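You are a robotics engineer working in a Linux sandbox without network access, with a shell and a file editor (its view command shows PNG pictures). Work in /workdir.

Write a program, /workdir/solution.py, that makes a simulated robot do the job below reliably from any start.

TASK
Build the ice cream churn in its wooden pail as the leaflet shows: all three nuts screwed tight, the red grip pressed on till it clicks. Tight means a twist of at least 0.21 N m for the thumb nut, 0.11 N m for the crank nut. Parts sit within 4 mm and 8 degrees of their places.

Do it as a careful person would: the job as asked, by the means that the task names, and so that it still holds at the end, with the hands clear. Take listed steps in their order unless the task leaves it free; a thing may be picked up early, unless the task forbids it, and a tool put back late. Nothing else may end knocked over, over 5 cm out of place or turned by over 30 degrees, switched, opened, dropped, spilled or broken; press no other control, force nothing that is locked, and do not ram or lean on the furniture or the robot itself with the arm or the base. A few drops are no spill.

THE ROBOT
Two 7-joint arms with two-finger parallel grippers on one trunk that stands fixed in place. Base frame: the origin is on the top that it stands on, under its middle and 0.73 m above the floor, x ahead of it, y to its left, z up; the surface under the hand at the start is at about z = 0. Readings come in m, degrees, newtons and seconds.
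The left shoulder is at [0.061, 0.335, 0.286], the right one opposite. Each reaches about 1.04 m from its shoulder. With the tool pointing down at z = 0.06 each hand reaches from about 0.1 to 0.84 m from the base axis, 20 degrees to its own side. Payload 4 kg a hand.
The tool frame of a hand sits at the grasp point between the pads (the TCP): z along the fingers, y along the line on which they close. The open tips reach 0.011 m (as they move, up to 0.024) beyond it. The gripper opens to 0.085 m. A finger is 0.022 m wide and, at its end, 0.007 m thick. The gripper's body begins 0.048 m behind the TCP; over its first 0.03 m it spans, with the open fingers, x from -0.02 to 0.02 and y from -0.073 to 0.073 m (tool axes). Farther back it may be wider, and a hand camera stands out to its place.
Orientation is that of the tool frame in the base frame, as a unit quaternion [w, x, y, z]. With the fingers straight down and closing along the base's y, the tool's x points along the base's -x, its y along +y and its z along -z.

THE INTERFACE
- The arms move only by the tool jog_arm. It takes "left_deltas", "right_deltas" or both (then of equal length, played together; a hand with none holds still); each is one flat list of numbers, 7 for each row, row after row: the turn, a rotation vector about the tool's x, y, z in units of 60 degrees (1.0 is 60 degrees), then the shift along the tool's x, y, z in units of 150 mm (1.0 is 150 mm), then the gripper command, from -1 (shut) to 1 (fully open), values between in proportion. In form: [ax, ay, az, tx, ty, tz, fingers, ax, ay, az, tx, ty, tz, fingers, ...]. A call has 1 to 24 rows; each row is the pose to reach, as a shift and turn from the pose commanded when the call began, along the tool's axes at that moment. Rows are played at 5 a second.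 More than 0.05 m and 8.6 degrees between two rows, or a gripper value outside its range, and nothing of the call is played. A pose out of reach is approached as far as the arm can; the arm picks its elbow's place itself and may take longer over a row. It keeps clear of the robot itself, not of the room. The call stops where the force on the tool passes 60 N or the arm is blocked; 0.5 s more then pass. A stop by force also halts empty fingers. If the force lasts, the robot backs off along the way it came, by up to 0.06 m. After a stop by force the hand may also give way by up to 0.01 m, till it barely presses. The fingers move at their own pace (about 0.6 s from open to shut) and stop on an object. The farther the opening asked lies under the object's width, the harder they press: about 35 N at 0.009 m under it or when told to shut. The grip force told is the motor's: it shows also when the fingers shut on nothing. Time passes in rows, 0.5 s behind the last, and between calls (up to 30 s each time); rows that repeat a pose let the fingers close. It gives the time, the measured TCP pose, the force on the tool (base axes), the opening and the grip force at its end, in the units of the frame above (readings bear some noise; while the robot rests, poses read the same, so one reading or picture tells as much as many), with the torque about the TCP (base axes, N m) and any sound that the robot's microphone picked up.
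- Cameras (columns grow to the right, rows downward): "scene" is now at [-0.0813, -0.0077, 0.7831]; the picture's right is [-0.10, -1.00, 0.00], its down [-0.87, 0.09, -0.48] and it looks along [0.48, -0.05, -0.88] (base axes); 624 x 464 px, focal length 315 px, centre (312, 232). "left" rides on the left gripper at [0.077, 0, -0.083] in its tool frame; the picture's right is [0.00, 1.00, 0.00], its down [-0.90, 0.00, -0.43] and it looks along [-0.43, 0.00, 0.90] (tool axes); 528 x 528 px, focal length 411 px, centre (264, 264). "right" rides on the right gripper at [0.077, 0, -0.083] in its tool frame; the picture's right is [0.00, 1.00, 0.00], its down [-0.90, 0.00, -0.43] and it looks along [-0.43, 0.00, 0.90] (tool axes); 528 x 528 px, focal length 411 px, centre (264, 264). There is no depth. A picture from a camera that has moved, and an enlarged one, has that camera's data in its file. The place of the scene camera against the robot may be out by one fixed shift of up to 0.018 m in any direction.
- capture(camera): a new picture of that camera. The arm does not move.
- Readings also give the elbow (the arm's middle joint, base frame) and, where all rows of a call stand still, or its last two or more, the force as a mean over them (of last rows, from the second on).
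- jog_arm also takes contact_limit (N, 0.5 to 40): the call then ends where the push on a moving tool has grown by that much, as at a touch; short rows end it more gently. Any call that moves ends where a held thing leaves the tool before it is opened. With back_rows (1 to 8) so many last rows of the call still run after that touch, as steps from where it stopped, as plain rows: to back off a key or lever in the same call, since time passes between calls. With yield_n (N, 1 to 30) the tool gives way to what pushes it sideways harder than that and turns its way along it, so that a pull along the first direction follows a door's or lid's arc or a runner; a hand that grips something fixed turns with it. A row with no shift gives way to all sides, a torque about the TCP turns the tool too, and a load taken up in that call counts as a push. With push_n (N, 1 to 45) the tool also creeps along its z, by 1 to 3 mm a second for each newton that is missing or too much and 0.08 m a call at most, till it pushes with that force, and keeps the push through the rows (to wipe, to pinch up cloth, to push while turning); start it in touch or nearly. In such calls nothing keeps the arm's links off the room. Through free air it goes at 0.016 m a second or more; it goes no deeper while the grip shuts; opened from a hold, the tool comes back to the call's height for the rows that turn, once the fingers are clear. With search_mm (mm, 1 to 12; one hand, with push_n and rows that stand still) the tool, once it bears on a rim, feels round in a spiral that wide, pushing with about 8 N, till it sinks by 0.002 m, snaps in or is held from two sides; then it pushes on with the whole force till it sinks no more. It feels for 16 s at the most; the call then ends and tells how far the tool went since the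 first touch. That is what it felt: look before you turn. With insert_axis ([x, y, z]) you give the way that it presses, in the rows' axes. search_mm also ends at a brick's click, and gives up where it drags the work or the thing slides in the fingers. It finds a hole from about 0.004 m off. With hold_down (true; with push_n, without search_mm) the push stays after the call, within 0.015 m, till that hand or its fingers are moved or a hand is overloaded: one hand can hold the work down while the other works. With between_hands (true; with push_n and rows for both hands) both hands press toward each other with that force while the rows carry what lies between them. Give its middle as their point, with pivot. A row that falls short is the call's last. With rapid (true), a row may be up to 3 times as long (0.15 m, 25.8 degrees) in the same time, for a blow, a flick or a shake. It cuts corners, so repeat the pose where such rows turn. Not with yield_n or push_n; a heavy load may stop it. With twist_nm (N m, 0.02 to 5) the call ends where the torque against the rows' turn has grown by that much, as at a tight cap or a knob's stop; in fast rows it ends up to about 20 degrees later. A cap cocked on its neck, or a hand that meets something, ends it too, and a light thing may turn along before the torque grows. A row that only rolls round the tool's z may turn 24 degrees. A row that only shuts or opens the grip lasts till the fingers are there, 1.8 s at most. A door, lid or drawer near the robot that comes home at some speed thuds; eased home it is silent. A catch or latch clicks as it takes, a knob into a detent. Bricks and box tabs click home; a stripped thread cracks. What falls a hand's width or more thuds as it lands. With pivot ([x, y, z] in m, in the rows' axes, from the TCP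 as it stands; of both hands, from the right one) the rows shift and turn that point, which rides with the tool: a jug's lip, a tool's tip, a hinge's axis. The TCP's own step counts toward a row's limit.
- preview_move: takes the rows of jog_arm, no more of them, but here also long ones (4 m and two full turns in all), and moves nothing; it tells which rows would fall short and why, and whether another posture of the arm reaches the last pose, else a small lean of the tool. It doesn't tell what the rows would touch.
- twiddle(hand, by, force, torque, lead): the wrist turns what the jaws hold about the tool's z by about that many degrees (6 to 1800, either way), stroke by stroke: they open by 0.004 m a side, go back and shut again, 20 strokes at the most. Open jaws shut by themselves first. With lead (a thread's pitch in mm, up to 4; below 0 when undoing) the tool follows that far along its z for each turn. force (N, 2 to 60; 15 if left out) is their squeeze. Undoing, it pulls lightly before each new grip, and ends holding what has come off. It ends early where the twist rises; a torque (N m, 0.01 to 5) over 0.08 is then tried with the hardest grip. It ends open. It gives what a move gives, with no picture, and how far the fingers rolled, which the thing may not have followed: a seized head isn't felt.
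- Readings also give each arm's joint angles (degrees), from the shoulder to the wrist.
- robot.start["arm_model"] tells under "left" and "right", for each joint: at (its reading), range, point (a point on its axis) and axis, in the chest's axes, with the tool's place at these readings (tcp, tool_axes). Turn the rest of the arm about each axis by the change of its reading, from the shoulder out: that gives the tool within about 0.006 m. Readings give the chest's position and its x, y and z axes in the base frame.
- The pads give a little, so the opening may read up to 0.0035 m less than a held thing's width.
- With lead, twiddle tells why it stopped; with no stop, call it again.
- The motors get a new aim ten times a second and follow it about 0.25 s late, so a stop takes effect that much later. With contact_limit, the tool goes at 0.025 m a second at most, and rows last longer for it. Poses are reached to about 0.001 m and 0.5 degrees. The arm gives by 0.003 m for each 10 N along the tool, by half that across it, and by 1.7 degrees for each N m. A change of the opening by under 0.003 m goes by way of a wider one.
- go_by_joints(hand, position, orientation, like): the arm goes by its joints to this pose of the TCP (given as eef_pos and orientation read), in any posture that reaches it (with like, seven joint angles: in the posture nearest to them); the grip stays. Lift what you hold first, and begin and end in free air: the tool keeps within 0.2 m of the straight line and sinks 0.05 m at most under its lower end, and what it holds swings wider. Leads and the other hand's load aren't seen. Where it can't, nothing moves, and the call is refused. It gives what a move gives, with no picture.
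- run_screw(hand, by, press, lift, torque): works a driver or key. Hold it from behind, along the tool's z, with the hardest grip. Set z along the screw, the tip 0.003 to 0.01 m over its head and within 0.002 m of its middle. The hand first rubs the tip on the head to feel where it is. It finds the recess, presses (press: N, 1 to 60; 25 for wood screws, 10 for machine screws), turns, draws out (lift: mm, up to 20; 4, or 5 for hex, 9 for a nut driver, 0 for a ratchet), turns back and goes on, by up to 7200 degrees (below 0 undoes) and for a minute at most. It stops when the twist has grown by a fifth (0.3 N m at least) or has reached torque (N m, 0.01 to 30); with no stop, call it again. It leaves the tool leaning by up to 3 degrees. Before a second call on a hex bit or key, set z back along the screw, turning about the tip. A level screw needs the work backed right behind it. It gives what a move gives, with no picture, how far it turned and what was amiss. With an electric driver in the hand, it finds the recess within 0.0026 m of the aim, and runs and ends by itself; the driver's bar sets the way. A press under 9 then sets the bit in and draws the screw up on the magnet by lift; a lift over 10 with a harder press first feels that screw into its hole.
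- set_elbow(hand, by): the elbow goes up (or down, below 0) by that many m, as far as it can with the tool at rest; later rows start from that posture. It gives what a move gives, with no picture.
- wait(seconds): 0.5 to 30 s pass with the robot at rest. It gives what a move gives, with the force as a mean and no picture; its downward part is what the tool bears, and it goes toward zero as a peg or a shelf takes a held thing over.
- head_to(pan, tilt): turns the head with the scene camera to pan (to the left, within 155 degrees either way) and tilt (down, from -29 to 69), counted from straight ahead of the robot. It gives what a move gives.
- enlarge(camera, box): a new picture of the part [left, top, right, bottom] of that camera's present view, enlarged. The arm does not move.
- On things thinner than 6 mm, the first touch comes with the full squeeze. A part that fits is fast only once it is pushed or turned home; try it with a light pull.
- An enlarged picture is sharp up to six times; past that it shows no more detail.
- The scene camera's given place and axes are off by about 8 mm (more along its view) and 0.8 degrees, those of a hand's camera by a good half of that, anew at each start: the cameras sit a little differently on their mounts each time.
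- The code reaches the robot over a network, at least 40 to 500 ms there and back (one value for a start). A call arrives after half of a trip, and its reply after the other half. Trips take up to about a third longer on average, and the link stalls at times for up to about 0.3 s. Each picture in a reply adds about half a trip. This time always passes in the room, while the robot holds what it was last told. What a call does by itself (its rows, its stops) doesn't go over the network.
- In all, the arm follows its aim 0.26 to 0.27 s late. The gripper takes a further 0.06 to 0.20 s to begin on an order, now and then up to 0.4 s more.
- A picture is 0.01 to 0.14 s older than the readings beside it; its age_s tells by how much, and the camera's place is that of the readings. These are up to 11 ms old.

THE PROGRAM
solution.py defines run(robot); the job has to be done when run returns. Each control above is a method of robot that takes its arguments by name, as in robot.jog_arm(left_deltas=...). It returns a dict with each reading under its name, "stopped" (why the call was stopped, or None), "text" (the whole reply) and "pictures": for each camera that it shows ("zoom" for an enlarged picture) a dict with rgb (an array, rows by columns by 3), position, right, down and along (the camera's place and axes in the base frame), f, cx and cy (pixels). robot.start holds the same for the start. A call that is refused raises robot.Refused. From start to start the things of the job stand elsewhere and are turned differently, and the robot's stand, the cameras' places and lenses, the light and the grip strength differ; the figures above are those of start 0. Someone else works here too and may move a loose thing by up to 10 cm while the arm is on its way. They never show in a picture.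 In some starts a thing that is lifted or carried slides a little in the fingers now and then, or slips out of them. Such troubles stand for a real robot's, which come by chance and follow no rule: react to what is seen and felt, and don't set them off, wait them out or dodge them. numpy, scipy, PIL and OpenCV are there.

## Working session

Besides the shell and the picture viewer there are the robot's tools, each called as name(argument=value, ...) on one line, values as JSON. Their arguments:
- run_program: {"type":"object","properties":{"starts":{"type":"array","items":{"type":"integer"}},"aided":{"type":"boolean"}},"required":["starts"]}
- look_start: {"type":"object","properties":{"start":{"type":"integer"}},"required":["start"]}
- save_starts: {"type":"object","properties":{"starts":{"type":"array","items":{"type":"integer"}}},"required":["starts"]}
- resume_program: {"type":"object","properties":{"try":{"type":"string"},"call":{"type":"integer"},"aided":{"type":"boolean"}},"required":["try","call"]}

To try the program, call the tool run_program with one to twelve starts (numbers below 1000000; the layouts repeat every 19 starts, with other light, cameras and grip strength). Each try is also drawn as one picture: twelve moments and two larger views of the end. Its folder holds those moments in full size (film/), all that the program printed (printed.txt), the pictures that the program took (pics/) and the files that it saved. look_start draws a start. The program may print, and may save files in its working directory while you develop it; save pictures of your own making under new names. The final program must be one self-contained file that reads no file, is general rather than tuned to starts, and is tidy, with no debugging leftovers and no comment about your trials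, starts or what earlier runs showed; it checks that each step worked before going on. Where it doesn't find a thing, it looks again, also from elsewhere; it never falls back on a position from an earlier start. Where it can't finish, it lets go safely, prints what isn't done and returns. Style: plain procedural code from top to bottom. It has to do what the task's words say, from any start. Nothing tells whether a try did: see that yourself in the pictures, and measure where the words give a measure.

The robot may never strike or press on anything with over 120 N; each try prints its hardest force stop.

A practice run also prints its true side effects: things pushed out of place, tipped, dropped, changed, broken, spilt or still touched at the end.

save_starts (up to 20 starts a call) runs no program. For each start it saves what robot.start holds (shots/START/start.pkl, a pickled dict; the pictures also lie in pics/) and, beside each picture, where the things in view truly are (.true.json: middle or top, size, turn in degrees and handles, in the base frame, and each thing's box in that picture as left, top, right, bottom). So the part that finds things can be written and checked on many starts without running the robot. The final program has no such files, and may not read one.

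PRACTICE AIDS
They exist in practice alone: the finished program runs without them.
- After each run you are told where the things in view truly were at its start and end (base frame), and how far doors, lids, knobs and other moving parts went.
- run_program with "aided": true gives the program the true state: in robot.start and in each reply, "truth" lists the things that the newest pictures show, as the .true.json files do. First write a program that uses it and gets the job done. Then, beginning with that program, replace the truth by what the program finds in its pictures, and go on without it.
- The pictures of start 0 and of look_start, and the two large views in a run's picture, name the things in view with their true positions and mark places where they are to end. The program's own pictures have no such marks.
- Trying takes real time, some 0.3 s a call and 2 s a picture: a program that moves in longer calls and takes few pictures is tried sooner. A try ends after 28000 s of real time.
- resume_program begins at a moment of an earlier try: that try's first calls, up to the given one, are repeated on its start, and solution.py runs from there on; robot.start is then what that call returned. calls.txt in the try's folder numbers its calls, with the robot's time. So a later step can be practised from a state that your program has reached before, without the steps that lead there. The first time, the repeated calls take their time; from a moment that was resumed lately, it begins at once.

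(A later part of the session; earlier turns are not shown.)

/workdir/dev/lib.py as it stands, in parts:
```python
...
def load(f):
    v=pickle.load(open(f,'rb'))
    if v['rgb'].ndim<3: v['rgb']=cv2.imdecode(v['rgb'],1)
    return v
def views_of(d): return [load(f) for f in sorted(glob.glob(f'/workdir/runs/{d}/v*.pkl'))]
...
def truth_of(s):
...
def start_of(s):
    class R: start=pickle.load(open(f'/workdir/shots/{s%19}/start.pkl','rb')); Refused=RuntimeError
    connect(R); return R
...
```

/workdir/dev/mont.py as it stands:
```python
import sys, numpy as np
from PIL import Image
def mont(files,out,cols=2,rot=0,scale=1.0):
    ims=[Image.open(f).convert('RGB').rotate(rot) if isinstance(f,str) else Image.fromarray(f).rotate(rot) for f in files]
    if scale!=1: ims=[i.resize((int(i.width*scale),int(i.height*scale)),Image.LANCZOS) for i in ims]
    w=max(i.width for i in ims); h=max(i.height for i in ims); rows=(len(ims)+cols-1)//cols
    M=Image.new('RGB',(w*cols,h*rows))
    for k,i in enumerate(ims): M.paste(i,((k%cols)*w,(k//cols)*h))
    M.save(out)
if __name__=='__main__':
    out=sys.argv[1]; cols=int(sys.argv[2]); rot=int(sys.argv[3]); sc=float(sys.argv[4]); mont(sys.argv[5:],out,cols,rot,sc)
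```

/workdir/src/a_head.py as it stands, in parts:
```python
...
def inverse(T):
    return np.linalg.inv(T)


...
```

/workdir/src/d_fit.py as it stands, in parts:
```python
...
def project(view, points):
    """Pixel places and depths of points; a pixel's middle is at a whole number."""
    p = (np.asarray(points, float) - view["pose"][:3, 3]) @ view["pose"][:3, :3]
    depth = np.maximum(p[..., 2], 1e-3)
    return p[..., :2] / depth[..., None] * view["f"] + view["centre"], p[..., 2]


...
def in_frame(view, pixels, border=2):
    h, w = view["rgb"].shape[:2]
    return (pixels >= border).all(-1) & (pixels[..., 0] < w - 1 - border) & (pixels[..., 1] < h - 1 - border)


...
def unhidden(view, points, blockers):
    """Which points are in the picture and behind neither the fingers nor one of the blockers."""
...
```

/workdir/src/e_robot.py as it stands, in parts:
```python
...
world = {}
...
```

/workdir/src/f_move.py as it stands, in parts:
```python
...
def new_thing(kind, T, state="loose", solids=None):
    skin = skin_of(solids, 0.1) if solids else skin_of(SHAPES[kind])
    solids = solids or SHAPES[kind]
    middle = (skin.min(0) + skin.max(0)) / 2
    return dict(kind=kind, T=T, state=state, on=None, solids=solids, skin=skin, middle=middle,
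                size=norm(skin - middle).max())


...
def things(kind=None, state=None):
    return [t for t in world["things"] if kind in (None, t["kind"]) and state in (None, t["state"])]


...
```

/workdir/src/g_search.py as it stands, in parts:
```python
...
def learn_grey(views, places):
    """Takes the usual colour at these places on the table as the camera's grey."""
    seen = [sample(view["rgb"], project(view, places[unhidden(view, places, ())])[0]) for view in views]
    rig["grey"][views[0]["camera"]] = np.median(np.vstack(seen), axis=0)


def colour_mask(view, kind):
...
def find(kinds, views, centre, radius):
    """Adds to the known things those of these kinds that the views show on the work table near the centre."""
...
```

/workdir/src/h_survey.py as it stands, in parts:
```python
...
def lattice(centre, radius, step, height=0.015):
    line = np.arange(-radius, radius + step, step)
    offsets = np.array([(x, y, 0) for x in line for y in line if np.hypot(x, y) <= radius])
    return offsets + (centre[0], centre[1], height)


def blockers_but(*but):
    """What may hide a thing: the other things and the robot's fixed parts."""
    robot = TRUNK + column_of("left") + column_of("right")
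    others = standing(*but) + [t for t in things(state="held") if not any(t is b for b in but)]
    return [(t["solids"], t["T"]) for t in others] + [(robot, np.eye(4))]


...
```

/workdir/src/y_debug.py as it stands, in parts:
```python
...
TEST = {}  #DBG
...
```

```bash
cd /workdir; cat dev/ov.py dev/lib.py; dev/lg 033_start40 "PLAN dasher" 150 | grep -v "leg\|STATE" | head -60; grep "PLAN slat" runs/033_start40/log.txt | sed 's/np.float64//g'
```

```text
"ov.py run cols scale n[:kind,kind] ... -> view/a.png with the believed things overlaid"
exec(open('/workdir/dev/lib.py').read())
run=sys.argv[1]; ims=[]
for a in sys.argv[4:]:
    n,_,kinds=a.partition(':'); r=run
    if '/' in n: r,n=n.split('/')
    v=load(f'/workdir/runs/{r}/v{int(n):04d}.pkl'); th=[(k,s,T,so or SHAPES[k]) for k,s,T,so in v['things']]
    im=v['rgb'].copy()
    for k,s,T,so in th:
        if k in kinds.replace('_',' ').split(','):
            P,_=visible_edges(v,so,T,[(o,U) for _,_,U,o in th if U is not T],0.002)
            for u in project(v,apply(T,P))[0]: cv2.circle(im,tuple(int(round(x)) for x in u),1,(255,0,255),-1)
    if v['camera']!='scene': im=im[::-1,::-1].copy()
    cv2.putText(im,n,(4,24),0,0.8,(255,255,0),2); ims.append(im)
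mont(ims,'/workdir/view/a.png',int(sys.argv[2]),0,float(sys.argv[3]))
import pickle,sys,glob,json,time,os
import numpy as np
for f in sorted(glob.glob('/workdir/src/*.py')): exec(compile(open(f).read(),f,'exec'))
sys.path.insert(0,'/workdir/dev')
from mont import mont
def say(*a): print(*a)
def load(f):
    v=pickle.load(open(f,'rb'))
    if v['rgb'].ndim<3: v['rgb']=cv2.imdecode(v['rgb'],1)
    return v
def views_of(d): return [load(f) for f in sorted(glob.glob(f'/workdir/runs/{d}/v*.pkl'))]
NAMES={'churn pail':'pail','freezer pack':'pack','scraper slat':'slat','churn can':'can','churn dasher':'dasher','can lid':'lid','churn bridge':'bridge','bearing bush':'bush','churn crank':'crank','thumb nut':'thumb nut','crank nut':'crank nut','crank grip':'grip'}
def truth_of(s):
    out={}
    for d in glob.glob('/workdir/shots/*'):
        if int(d.split('/')[-1])%19!=s%19: continue
        for f in glob.glob(d+'/pics/*.true.json'):
            for t in json.load(open(f))['things']:
                if t['name'] in NAMES:
                    k=NAMES[t['name']]; T=pose((*t['centre'][:2],t['foot_top_z'][0]),t['yaw'])
                    if k=='crank': T=T@pose((-0.0297,0,0))
                    out[(k,tuple(t['centre']))]=(k,T)
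    return list(out.values())
def start_of(s):
    class R: start=pickle.load(open(f'/workdir/shots/{s%19}/start.pkl','rb')); Refused=RuntimeError
    connect(R); return R
def show(T): return f"{(T[:3,3]*1e3).round(1)} ypr {Rotation.from_matrix(T[:3,:3]).as_euler('ZYX',degrees=True).round(1)}"
def overlay(view,items,blockers=(),spacing=0.002,scale=1,colour=(255,0,255)):
    im=cv2.resize(view['rgb'],None,fx=scale,fy=scale,interpolation=cv2.INTER_CUBIC).copy()
    for solids,T in items:
        P,_=visible_edges(view,solids,T,blockers,spacing)
        for u in project(view,apply(T,P))[0]: cv2.circle(im,tuple(int(round(x)) for x in (u+0.5)*scale-0.5),0,colour,-1)
    return im
def state_of(run,n=None):
    s=int(run.split('start')[1]); start_of(s)
    f=sorted(glob.glob(f'/workdir/runs/{run}/s0*.pkl'))[-1] if n is None else f'/workdir/runs/{run}/s{n:04d}.pkl'
    r,w=pickle.load(open(f,'rb')); rig.update(r); world.update(w)
def view_of(run,n,things_too=True):
    v=load(f'/workdir/runs/{run}/v{n:04d}.pkl')
    if things_too: world['things']=[new_thing(k,T,s,so) for k,s,T,so in v['things']]
    rig['now']=v['now']; return v
[147 344s] PLAN dasher right 1.6 at [ 467.1 -122.2 0. ] [92.1 0. 0. ] grasp [ 4.4 -4.4 158.5] ypr [135. -15. 0.] 
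[150 348s] refit dasher v 150 [ 0.06 -0.28] -0.1 sup 0.86 seen 1.0
[150 348s] refit slat v 150 [-0.06 0.33] 0.4 sup 0.94 seen 0.79
[151 354s] lower 80 ends [0.4 0.3 0.7] F [-0.8 0.2 0.9] False
[152 354s] refit dasher v 152 [0.6 0.08] -0.0 sup 0.95 seen 0.95
[153 355s] closed gap 13.5 force 39.9 [ 0.1 0.6 -0.6] [ 0.1 0.1 -0.1]
[158 363s] in hand v 158 [-0.1 0.4 -0.3] [-0.1 0. -0. ] shift 0.4 0.94 0.94
[158 363s] refit pail v 158 [0.01 0.11] -0.2 sup 0.94 seen 0.41
[160 365s] in hand v 160 [-0.1 0.3 -0.3] [-0. 0. -0.] shift 0.4 0.94 0.94
[160 365s] refit can v 160 [ 0.34 -0.22] 0.0 sup 0.87 seen 0.57
[161 371s] < jog_arm {'contact_limit': 6} stopped in row 23: TOUCH
[161 371s] lower 114 ends [0.5 1.1 0.5] F [-0.4 0.1 1.1] True
[164 375s] seated v 164 [ 0.1 0.8 -1. ] [ 0.1 0. -0. ] 0.98
[164 375s] refit dasher v 164 [0.3 0.68] 0.1 sup 0.98 seen 0.8
[164 375s] PLAN slat right 5.7 at [401.5 -12.6 8. ] [169.9 0. 0. ] grasp [ 2.5 0. 104.2] ypr [ 0. -0. 0.] 
[167 380s] refit slat v 167 [0.59 0.6 ] 1.0 sup 0.9 seen 0.8
[167 380s] refit thumb nut v 167 [-0.13 0.09] 0.0 sup 0.99 seen 0.72
[167 380s] refit slat v 167 [-0.25 0.45] -0.2 sup 0.92 seen 0.8
[168 386s] lower 112 ends [-0.4 -0.4 0.6] F [-0.9 -0.2 0.9] False
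[169 386s] refit slat v 169 [ 0.13 -0.35] -1.1 sup 0.94 seen 0.77
[170 387s] closed gap 4.9 force 36.9 [0.3 0.1 0.3] [ 0.9 -0.3 -0.2]
[173 393s] in hand v 173 [-0. 0.1 2. ] [-0.5 -0.3 0. ] shift 0.5 0.94 0.93
[173 393s] refit pail v 173 [-0.16 -0.34] 0.1 sup 0.92 seen 0.52
[175 395s] in hand v 175 [-0. 0.1 1.3] [-0.3 2.2 -0. ] shift 3.5 0.98 0.98
[175 395s] SLID
[176 398s] < jog_arm {'contact_limit': 6} stopped in row 11: TOUCH
[176 398s] lower 100 ends [-1.4 0.7 61.5] F [-0.7 -0.2 0.8] True
[178 399s] in hand v 178 [-0. 0. -0.4] [-0. 1.1 -0. ] shift 1.7 0.99 1.0
[178 399s] SLID
[178 399s] refit dasher v 178 [ 0.33 -0.07] -0.3 sup 1.0 seen 0.43
[179 402s] < jog_arm {'contact_limit': 6} stopped in row 12: TOUCH
[179 402s] lower 100 ends [ 0. 0.8 60.1] F [-0.4 0.2 0.9] True
[181 403s] in hand v 181 [-0. -0. -0.3] [0. 1.5 0. ] shift 2.3 0.99 0.96
[181 403s] SLID
[182 407s] < jog_arm {'contact_limit': 6} stopped in row 12: TOUCH
[182 407s] lower 100 ends [ 1.2 -1. 59.2] F [-0.3 0.7 0.7] True
[183 424s] < jog_arm {'push_n': 6, 'search_mm': 3, 'insert_axis': [0.08294550315501627, -0.002134564222542108, 0.9965517985242628]} the right tool wen
[183 424s] searched 58.3
[185 425s] in hand v 185 [ 0. -0. -0.] [ 0.7 -3.3 -0. ] shift 5.1 0.88 0.86
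[185 425s] SLID
[185 425s] refit dasher v 185 [-1.78 -1.38] 0.6 sup 0.98 seen 0.49
[186 428s] < jog_arm {'contact_limit': 6} stopped in row 12: TOUCH
[186 428s] lower 100 ends [ 0.8 -0.6 59.5] F [0. 0.1 0.8] True
[187 446s] < jog_arm {'push_n': 6, 'search_mm': 3, 'insert_axis': [0.02952834283563983, -0.0029514987742850106, 0.9995595858298623]} the right tool we
[187 446s] searched 59.2
[189 447s] in hand v 189 [-0. 0. 0.9] [ 0.2 -0.4 -0. ] shift 0.6 0.83 0.85
[190 450s] < jog_arm {'contact_limit': 6} stopped in row 12: TOUCH
[190 450s] lower 100 ends [ 0.4 0.7 59.5] F [ 0. -0.2 1.2] True
[191 467s] < jog_arm {'push_n': 6, 'search_mm': 3, 'insert_axis': [0.03444898257166748, 0.005946077671444283, 0.9993887690784319]} the right tool went
[191 467s] searched 58.8
[192 470s] TROUBLE the slat does not go in
[196 471s] END
[164 375s] PLAN slat right 5.7 at [401.5 -12.6   8. ] ypr [169.9   0.    0. ] grasp [  2.5   0.  104.2] ypr [ 0. -0.  0.] {'gap': 0.029, 'top': (0.11200000000000002), 'stop': (0.0), 'swivel': 0, 'cost': (1.0656000000000039)} {'gap': 0.01, 'top': (0.202), 'stop': (0.01), 'swivel': 0, 'cost': (4.2802154617395685)}
```

```bash
cd /workdir; python3 dev/ov.py 033_start40 3 0.9 173:slat 175:slat,dasher 178:slat,dasher 185:slat,dasher 189 194
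```

```text
Traceback (most recent call last):
  File "/workdir/dev/ov.py", line 7, in <module>
    v=load(f'/workdir/runs/{r}/v{int(n):04d}.pkl'); th=[(k,s,T,so or SHAPES[k]) for k,s,T,so in v['things']]
  File "<string>", line 8, in load
FileNotFoundError: [Errno 2] No such file or directory: '/workdir/runs/033_start40/v0194.pkl'
```

View /workdir/view/a.png

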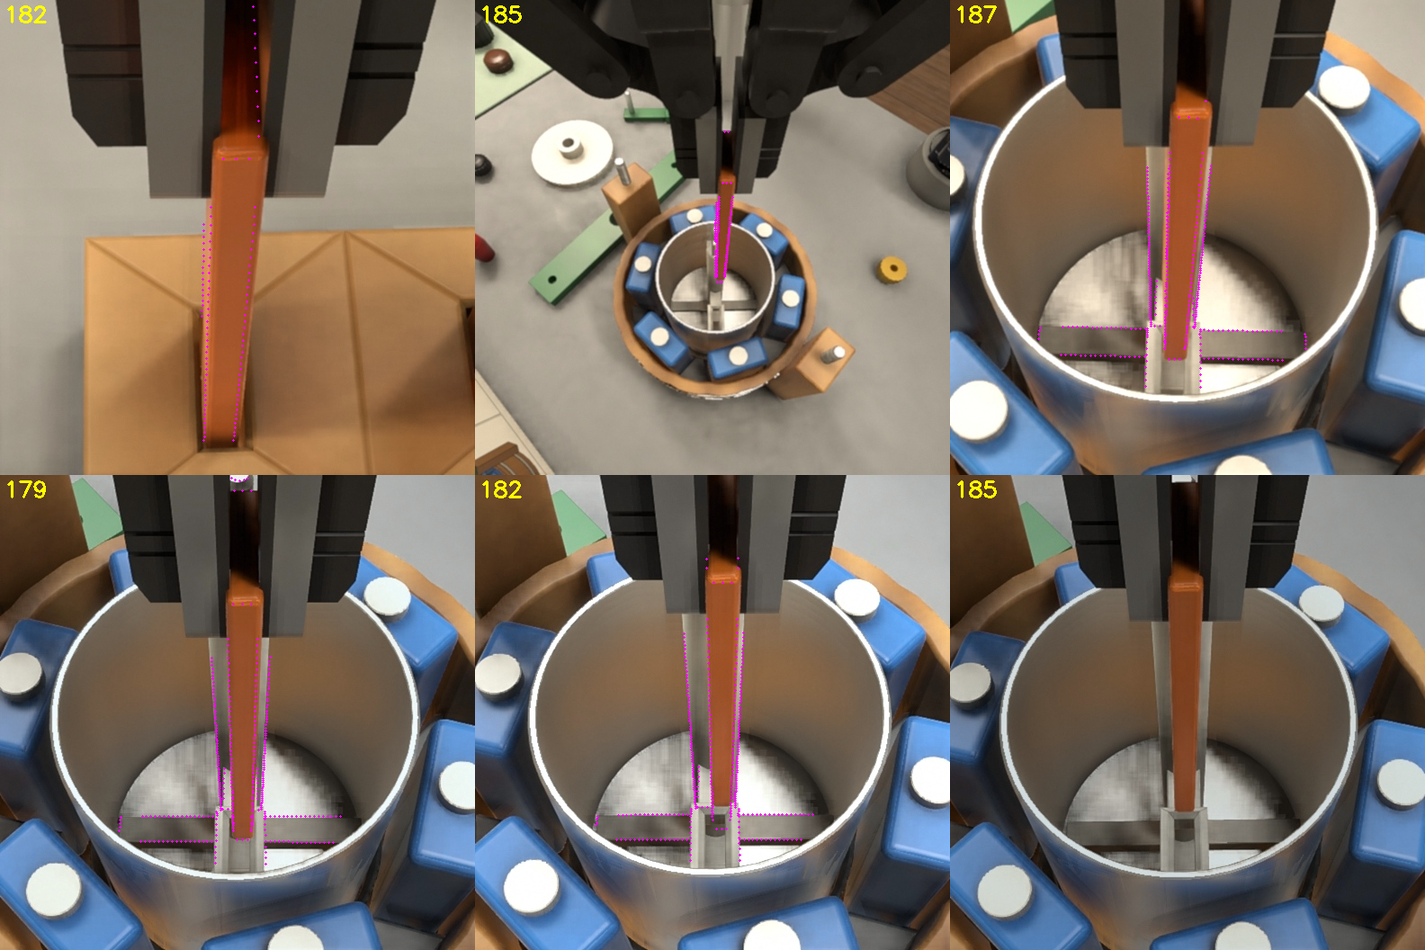

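```bash
cd /workdir; python3 dev/ov.py 033_start40 3 0.85 169:slat 173:slat 175:slat,dasher 178:slat,dasher 185:slat,dasher 189; ls runs/033_start40/ | tail -20 | tr '\n' ' '
```

```text
v0137.pkl v0141.pkl v0143.pkl v0147.pkl v0150.pkl v0152.pkl v0158.pkl v0160.pkl v0164.pkl v0167.pkl v0169.pkl v0173.pkl v0175.pkl v0178.pkl v0181.pkl v0185.pkl v0189.pkl v0193.pkl v0195.pkl v0196.pkl 
```

View /workdir/view/a.png

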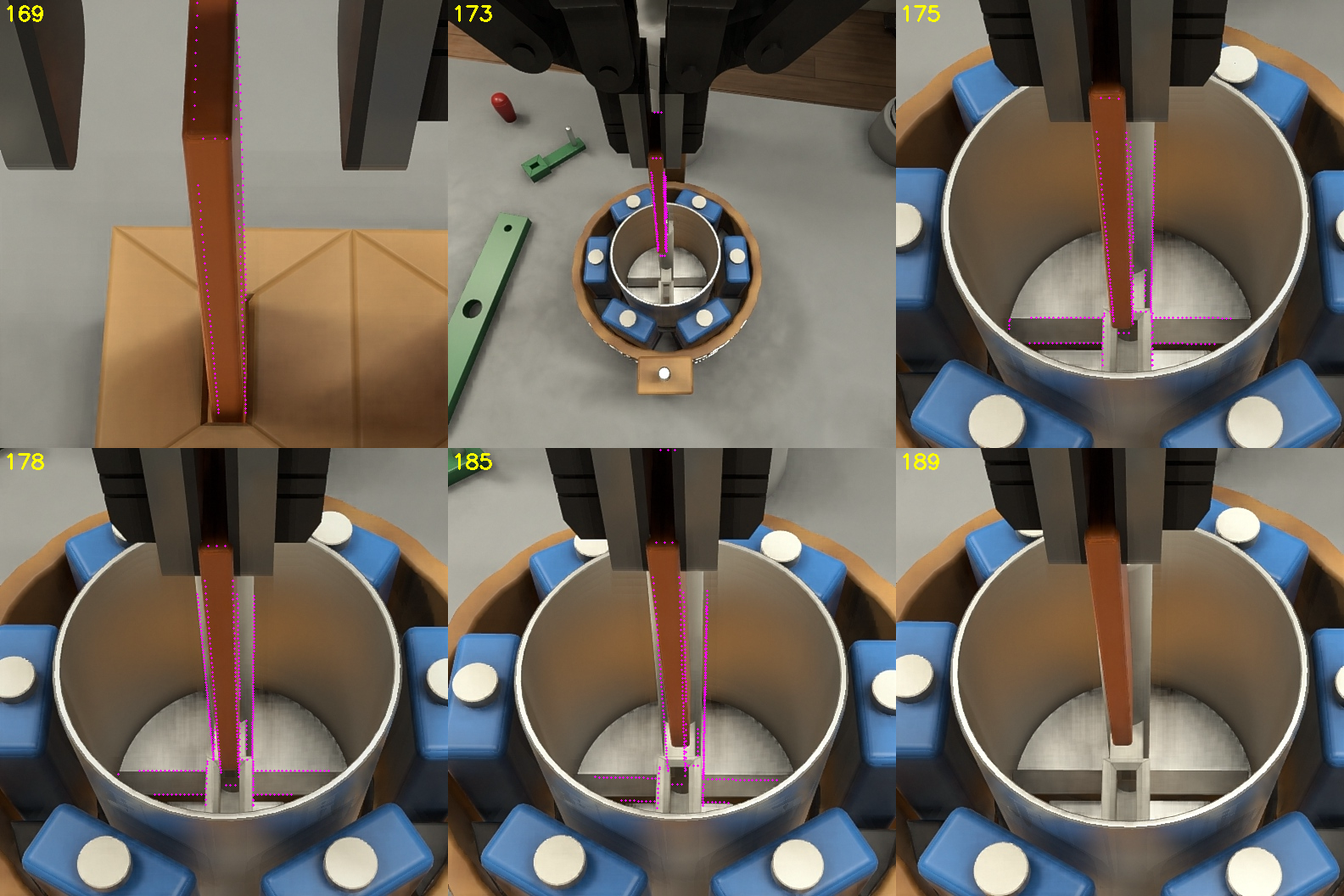

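```bash
cd /workdir; dev/lg 033_start55 "PLAN bush" 150 | grep -v "leg\|STATE\|jog_arm" | head -32; python3 dev/ov.py 033_start55 3 0.8 $(dev/lg 033_start55 "PLAN bush" | grep -o "turn dasher v [0-9]*" | awk '{print $4":dasher"}') 456:crank,dasher 460; python3 - <<'E'
exec(open('/workdir/dev/lib.py').read())
for r in ('033_start45','033_start48'):
    vs=views_of(r); print(r,len(vs)); v=vs[-1]
    print([(k,T[:2,3].round(3)) for k,s,T,so in v['things'] if k in('thumb nut','crank nut','grip','leaflet')])
    print([(k,T[:2,3].round(3)) for k,T in truth_of(int(r[-2:])) if k in('thumb nut','crank nut','grip')])
E
```

```text
[417 976s] PLAN bush right 1.2 at [443.6 227.6 0. ] [-0. 0. 0.] grasp [ 0. 0. 37.3] ypr [-120. 0. 0.] 
[420 984s] refit bush v 420 [ 0.33 -0.86] 0.0 sup 0.92 seen 1.0
[421 989s] lower 121 ends [-0.9 0.1 0.2] F [0.3 0.1 0. ] False
[422 989s] refit bush v 422 [-0.2 -0.18] 0.0 sup 1.0 seen 0.76
[423 990s] closed gap 29.3 force 23.4 [0.2 0.4 0.1] [0. 0.1 0.1]
[427 998s] in hand v 427 [-0. 0. 0.5] [-0. 1.7 -0. ] shift 0.7 0.97 0.97
[427 998s] refit pail v 427 [ 0.01 -0.13] -0.1 sup 0.96 seen 0.39
[429 999s] in hand v 429 [-0. 0. 0.4] [-0. 1.7 -0. ] shift 0.7 1.0 1.0
[430 1004s] lower 60 ends [-0.3 -0.2 0.6] F [-0.4 -0.8 0. ] True
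[433 1007s] seated v 433 [-0.8 -0.6 -0.8] [-0. -0.1 0.1] 1.0
[433 1007s] refit bush v 433 [-0.79 -0.39] 0.0 sup 1.0 seen 0.68
[434 1007s] turn dasher v 434 -57
[434 1007s] refit dasher v 434 [-0.31 -0.39] -0.1 sup 0.88 seen 0.14
[434 1007s] PLAN crank right 3.6 at [ 251.8 -457.8 0. ] [12.5 0. 0. ] grasp [11.9 -0. 27.7] ypr [180. -30. 0.] 
[437 1013s] refit crank v 437 [-0.08 0.4 ] 0.6 sup 1.0 seen 0.89
[438 1018s] lower 80 ends [-0.2 0.3 0.7] F [0.3 0.2 0. ] False
[439 1018s] refit crank v 439 [-0.32 -0.15] -0.1 sup 0.99 seen 0.99
[440 1020s] closed gap 26.4 force 23.6 [-0.3 0.1 0.6] [-0. -0.1 -0. ]
[444 1026s] in hand v 444 [-0. 0. 0.1] [-0.1 0.2 -0. ] shift 0.2 0.99 0.98
[444 1026s] refit pail v 444 [-0.01 -0.02] -0.0 sup 0.88 seen 0.17
[446 1027s] in hand v 446 [-0.1 0. 0.2] [-0.1 0. -0. ] shift 0.2 1.0 1.0
[447 1031s] lower 40 ends [ 0. 0. 16.3] F [ 0.3 -0.6 0.3] True
[449 1032s] in hand v 449 [-0.1 0. 0.1] [-0.1 0.1 -0. ] shift 0.2 1.0 1.0
[450 1036s] lower 40 ends [ 1. 0. 16.2] F [ 0.1 -0.8 1.2] True
[452 1037s] in hand v 452 [-0.1 0. 0.2] [-0.1 0.1 -0. ] shift 0.2 1.0 1.0
[453 1041s] lower 40 ends [-0.1 -0.1 16. ] F [ 0.7 -0.1 1.1] True
[454 1058s] searched 15.9
[456 1059s] in hand v 456 [-0.1 0. 0.2] [-0.1 -0. 0. ] shift 0.2 0.99 0.99
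[457 1063s] lower 40 ends [-1. 0.6 16.1] F [0.2 0.2 0.1] True
[458 1080s] searched 16.1
[460 1081s] in hand v 460 [-0. 0. 0.1] [-0.1 -0. 0. ] shift 0.2 0.99 1.0
[461 1085s] lower 40 ends [ 1.3 0.8 16.3] F [ 0.5 -0.5 0.1] True
033_start45 26
[('thumb nut', array([ 0.014, -0.099])), ('grip', array([ 0.002, -0.397])), ('crank nut', array([ 0.249, -0.763])), ('leaflet', array([ 0.444, -0.4  ]))]
[('thumb nut', array([-0.013, -0.189])), ('thumb nut', array([ 0.013, -0.099]))]
033_start48 26
[('thumb nut', array([0.12, 0.12])), ('grip', array([ 0.501, -0.374])), ('thumb nut', array([0.3  , 0.306])), ('leaflet', array([ 0.492, -0.051]))]
[('thumb nut', array([0.3  , 0.306]))]
```

View /workdir/view/a.png

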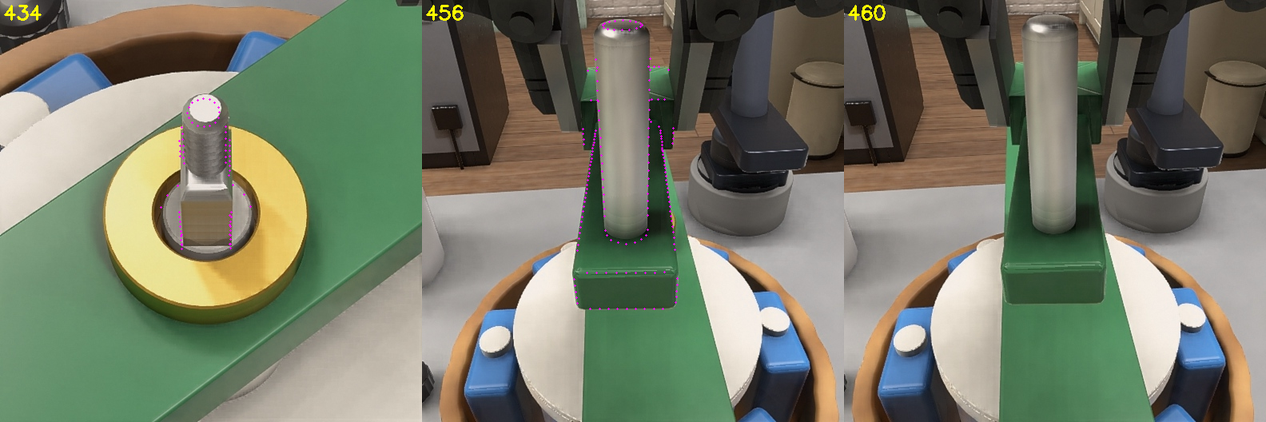

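```bash
cd /workdir; cat > dev/t24.py <<'E'
exec(open('/workdir/dev/lib.py').read())
ims=[]
for r,kind,p in (('033_start45','thumb nut',(-0.013,-0.189)),('033_start48','crank nut',None)):
    start_of(int(r[-2:])); vs=views_of(r)
    if p is None:
        p=[t['centre'][:2] for v in vs for t in (v['truth'] or []) if t['name']=='crank nut'][:1]; print(p); p=p[0]
    for v in vs: v['pose']=v['given']@inverse(vs[-1]['given'])@vs[-1]['pose']
    world['things']=[new_thing(k,T,s,so) for k,s,T,so in vs[-1]['things']]
    learn_grey(vs[:14],lattice(things('pail')[0]['T'][:3,3],0.4,0.03))
    P=np.array([[*p,0.01]]); n=0
    for v in vs:
        u,d=project(v,P)
        if in_frame(v,u)[0] and d[0]>0:
            x,y=u[0].astype(int); im=np.pad(v['rgb'],((40,40),(40,40),(0,0)))[y:y+80,x:x+80]
            m=np.pad(colour_mask(v,kind),40)[y:y+80,x:x+80]
            im=cv2.resize(np.hstack([im,np.dstack([m*255]*3).astype(np.uint8)]),None,fx=1.5,fy=1.5); cv2.putText(im,f"{v['n']} {unhidden(v,P,blockers_but())[0]}",(2,14),0,0.5,(255,0,0),1); ims.append(im)
    TEST['props']=[]; find([kind],vs,np.array([*p,0]),0.1)
    for k,T,*a in TEST['props']: print(k,T[:2,3].round(3),np.round(a,2))
mont(ims,'/workdir/view/a.png',5,0,1)
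E
python3 dev/t24.py
```

```text
thumb nut [-0.012 -0.189] [0.11 0.94 1.   0.64 1.  ]
[]Traceback (most recent call last):
  File "/workdir/dev/t24.py", line 6, in <module>
    p=[t['centre'][:2] for v in vs for t in (v['truth'] or []) if t['name']=='crank nut'][:1]; print(p); p=p[0]
                                                                                                           ~^^^
IndexError: list index out of range
```

View /workdir/view/a.png

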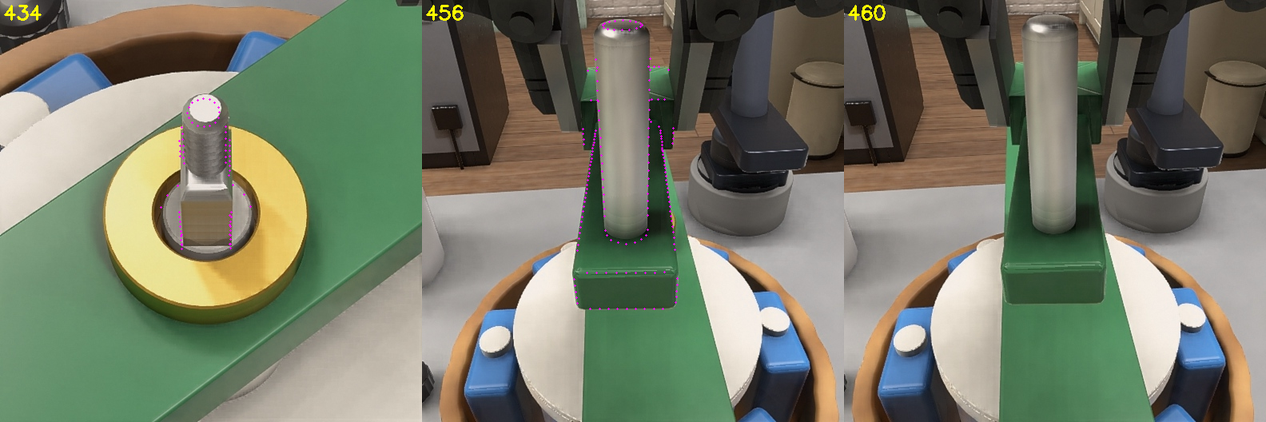

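```bash
cd /workdir; python3 - <<'E'
import pickle
s=pickle.load(open('states/10.pkl','rb'))
w=s[1] if isinstance(s,tuple) else s
th=w['things'] if isinstance(w,dict) else w
p=[t['T'][:2,3] for t in th if t['kind']=='crank nut'][0]; print(p)
t=open('dev/t24.py').read().replace("'crank nut',None","'crank nut',(%f,%f)"%tuple(p)); open('dev/t24.py','w').write(t)
E
rm view/a.png; python3 dev/t24.py
```

```text
[ 0.4369998  -0.13613063]
thumb nut [-0.012 -0.189] [0.11 0.94 1.   0.64 1.  ]
crank nut [ 0.438 -0.137] [ 0.63  0.77  0.87 18.86  0.99]
```

View /workdir/view/a.png

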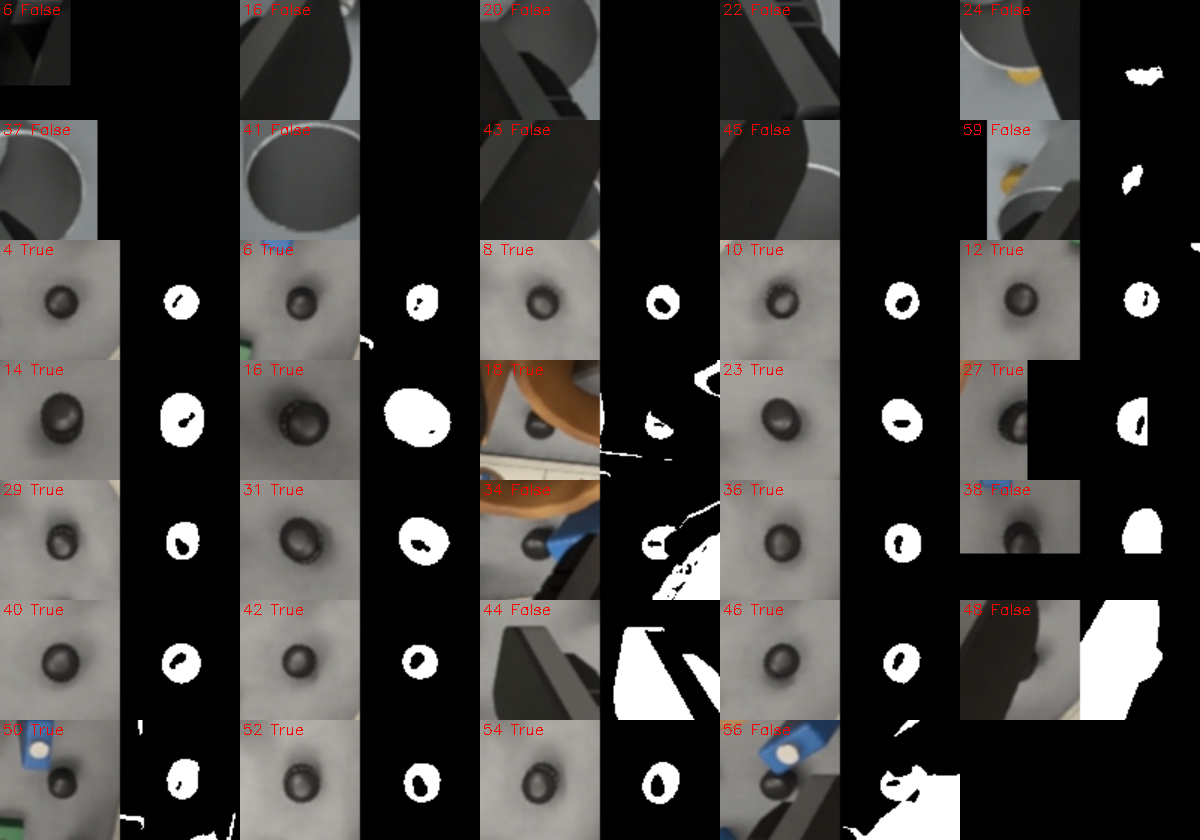

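```bash
cd /workdir; for r in 40 42 43 52 55 56; do echo "== $r"; dev/lg 033_start$r . 200 | awk '/PLAN/{k=$4} /in hand/{l=$0} /SLID/{print k, l} /TROUBLE/{print}' | cut -c1-130; done; grep -h "seated" runs/033_*/log.txt | awk '{print $NF}' | sort -n | tr '\n' ' ' | cut -c1-200; echo; dev/lg 033_start55 "PLAN thumb" 170 | grep "stroke\|lower\|seated" | sed 's/ p \[.*turned/ turned/' | head -44 | cut -c1-90
```

```text
== 40
pack [126 297s] in hand v 126 [-0.1 0.1 0.1] [-0.5 2.2 -0. ] shift 3.4 0.96 0.98
pack [128 299s] in hand v 128 [-0. 0.1 0.4] [ 0. -2.2 -0. ] shift 3.1 0.98 0.98
can [141 332s] in hand v 141 [ 0. -0. -4.7] [ 0.2 -0.4 -0. ] shift 1.0 0.39 0.61
slat [175 395s] in hand v 175 [-0. 0.1 1.3] [-0.3 2.2 -0. ] shift 3.5 0.98 0.98
slat [178 399s] in hand v 178 [-0. 0. -0.4] [-0. 1.1 -0. ] shift 1.7 0.99 1.0
slat [181 403s] in hand v 181 [-0. -0. -0.3] [0. 1.5 0. ] shift 2.3 0.99 0.96
slat [185 425s] in hand v 185 [ 0. -0. -0.] [ 0.7 -3.3 -0. ] shift 5.1 0.88 0.86
[192 470s] TROUBLE the slat does not go in
== 42
pack [63 184s] in hand v 63 [-0. 0.1 0.3] [-0.1 2.5 -0. ] shift 3.7 0.98 0.97
[77 217s] TROUBLE the right arm was stopped on its way: stopped: the held thing left the tool; the commanded pose is now the measu
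== 43
pack [47 143s] in hand v 47 [-0. 0.1 -0.6] [-0.1 -1.4 0. ] shift 2.0 0.91 0.96
[48 147s] TROUBLE the pack is not between the fingers
== 52
pack [40 119s] in hand v 40 [-0. -0. -1.4] [0.3 0.7 0. ] shift 1.0 0.84 0.89
pack [57 156s] in hand v 57 [-0. -0. -4.2] [-0.1 0.1 -0. ] shift 0.1 0.88 0.96
pack [89 220s] in hand v 89 [-0.1 -0. -0.2] [-0.2 1.9 -0. ] shift 2.9 0.97 0.96
can [134 313s] in hand v 134 [-0.1 -0. -1.5] [-0.7 0.4 -0. ] shift 2.1 0.58 0.7
[171 405s] TROUBLE the left arm was stopped on its way: stopped (left hand): the held thing left the tool; the commanded pose is n
== 55
pack [61 155s] in hand v 61 [-0.1 0. 0.3] [0.3 3.2 0. ] shift 4.6 0.98 0.99
[133 306s] TROUBLE the can is not where it was
dasher [166 360s] in hand v 166 [-0. 0.1 1.7] [ 0.2 -1.7 -0. ] shift 4.3 0.6 0.85
[463 1103s] TROUBLE the crank does not go in
== 56
[71 185s] TROUBLE the pack is not between the fingers
0.82 0.84 0.85 0.85 0.86 0.88 0.88 0.9 0.9 0.9 0.9 0.9 0.91 0.91 0.92 0.92 0.92 0.92 0.94 0.94 0.95 0.95 0.96 0.97 0.98 0.99 0.99 1.0 1.0 1.0 1.0 1.0 1.0 1.0 1.0 1.0 1.0 

[261 562s] lower 80 ends [-0.3 -0.6 -0.4] F [-0.8 0.2 -0.6] False
[269 572s] lower 17 ends [-0.4 -0.1 0.4] F [-0.6 -0.5 1.1] True
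[272 574s] seated v 272 [-0. 0. 0.2] [-0. -0. 0.1] 1.0
[276 594s] lower 80 ends [ 0.2 0.8 -0. ] F [0.1 0.6 1.1] False
[284 607s] lower 17 ends [0.1 0.3 0.3] F [ 0.7 -0.9 0. ] True
[287 610s] seated v 287 [ 0. -0.3 0.3] [-0. 0.1 -0.1] 1.0
[292 622s] lower 60 ends [-0.1 -0.9 0.5] F [0. 0.2 0.7] False
[294 629s] stroke 0 0.1 turned 200 False F [-0.4 -0.2 0.3] Mz 0.0 q [-16. -98.]
[298 643s] stroke 0 0.1 turned 200 False F [-0.3 0.2 0.1] Mz 0.01 q [-22. -98.]
[302 657s] stroke 0 0.1 turned 200 False F [-0.4 0.4 -0.3] Mz 0.0 q [-29. -97.]
[306 671s] stroke 0 0.1 turned 200 False F [-0.6 0.3 0.3] Mz 0.01 q [-31. -96.]
[310 685s] stroke 0 0.1 turned 200 False F [ 1.2 -0.1 -0.3] Mz 0.03 q [-34. -96.]
[314 699s] stroke 0 0.1 turned 200 False F [-0.5 0.6 -0.2] Mz 0.0 q [-36. -95.]
[318 713s] stroke 0 0.1 turned 200 False F [ 0. 0. -0.1] Mz 0.02 q [-38. -95.]
[322 727s] stroke 0 0.1 turned 200 False F [0.4 0.9 0.5] Mz -0.04 q [-39. -96.]
[326 741s] stroke 0 0.1 turned 200 False F [-0.6 0.4 0.6] Mz -0.02 q [-40. -94.]
[330 755s] stroke 0 0.1 turned 200 False F [-1.3 1.3 0.3] Mz -0.03 q [-40. -94.]
[334 769s] stroke 0 0.1 turned 166 True F [-0.6 -0.2 -0.3] Mz 0.0 q [-40. -61.]
[338 778s] stroke 0 0.27 turned 21 True F [-0.4 -0.8 0.4] Mz -0.12 q [-32. 84.]
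[342 785s] stroke 0 0.27 turned 24 True F [ 1.7 -0.1 0.1] Mz -0.24 q [-32. 82.]
[346 789s] stroke 0 0.27 turned 1 True F [ 0.5 -0.6 0.1] Mz -0.02 q [-31. 105.]
[352 794s] seated v 352 [-0.3 0.1 0.7] [-0. 0.1 -0. ] 1.0
[357 802s] lower 60 ends [-0.9 0.6 0.6] F [-0.5 0.2 -0.1] False
[359 810s] stroke 0 0.1 turned 200 False F [-0.3 -0.5 -0.2] Mz -0.02 q [ 24. -92.]
[363 824s] stroke 0 0.1 turned 200 False F [0.2 0.2 0.2] Mz -0.01 q [ 17. -94.]
[367 838s] stroke 0 0.1 turned 200 False F [0.6 1. 0.2] Mz -0.02 q [ 12. -96.]
[371 852s] stroke 0 0.1 turned 200 False F [-0.8 0.5 -0.6] Mz 0.01 q [ 9. -97.]
[375 866s] stroke 0 0.1 turned 200 False F [ 0.4 -0.6 0.2] Mz 0.02 q [ 6. -98.]
[379 880s] stroke 0 0.1 turned 200 False F [ 0.7 1.3 -1.2] Mz -0.01 q [ 4. -98.]
[383 894s] stroke 0 0.1 turned 200 False F [ 0.3 0.6 -0.1] Mz 0.0 q [ 3. -98.]
[387 909s] stroke 0 0.1 turned 200 False F [-0.1 0.8 0.2] Mz -0.01 q [ 2. -98.]
[391 923s] stroke 0 0.1 turned 200 False F [ 0.3 -0.3 -0.3] Mz -0.05 q [ 1. -99.]
[395 937s] stroke 0 0.1 turned 200 False F [ 0.1 -0.5 1. ] Mz 0.04 q [ 1. -99.]
[399 951s] stroke 0 0.1 turned 169 True F [-0.1 0.3 0.5] Mz 0.03 q [ -5. -69.]
[403 961s] stroke 0 0.27 turned 23 True F [-0.4 0.3 -0.1] Mz -0.2 q [-31. 68.]
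[407 967s] stroke 0 0.27 turned 26 True F [0.9 0.2 0.8] Mz 0.01 q [-30. 66.]
[411 972s] stroke 0 0.27 turned 1 True F [-1.4 0.4 0.2] Mz -0.02 q [-36. 89.]
[417 976s] seated v 417 [0.4 0.1 0.4] [-0. -0.1 0. ] 1.0
[421 989s] lower 121 ends [-0.9 0.1 0.2] F [0.3 0.1 0. ] False
[430 1004s] lower 60 ends [-0.3 -0.2 0.6] F [-0.4 -0.8 0. ] True
[433 1007s] seated v 433 [-0.8 -0.6 -0.8] [-0. -0.1 0.1] 1.0
[438 1018s] lower 80 ends [-0.2 0.3 0.7] F [0.3 0.2 0. ] False
[447 1031s] lower 40 ends [ 0. 0. 16.3] F [ 0.3 -0.6 0.3] True
[450 1036s] lower 40 ends [ 1. 0. 16.2] F [ 0.1 -0.8 1.2] True
```

```bash
cd /workdir; python3 - <<'E'
exec(open('/workdir/dev/lib.py').read())
v=load('runs/033_start52/v0057.pkl')
print([t for t in v['truth'] if t['centre'][2]>0.12][:2])
for r,n in (('42',78),('43',49),('52',172),('56',72)):
    v=load(f'runs/033_start{r}/v{n:04d}.pkl'); h=v['camera']; print(r,v['now'][h+'_finger_gap'],v['now'][h+'_gripper_force'],v['now']['time'])
E
ls runs/033_start42 | head -3; grep -n "" runs/033_start42/calls.txt | tail -8 | cut -c1-200
```

```text
[{'name': 'freezer pack', 'centre': [0.265, 0.0, 0.241], 'size': [0.046, 0.022, 0.095], 'yaw': -90.0, 'tilt': 1, 'foot_top_z': [0.194, 0.289]}]
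42 0.0099 0.0 216.9
43 0.0329 0.0 147.1
52 0.0003 17.9 405.3
56 0.0107 0.2 184.7
calls.txt
film
film.png
74:74 209.3 s jog_arm
75:75 211.2 s jog_arm
76:76 212.8 s go_by_joints
77:77 216.9 s go_by_joints
78:78 217.1 s capture
79:79 218.2 s jog_arm
80:80 218.4 s capture
81:81 218.7 s capture
```

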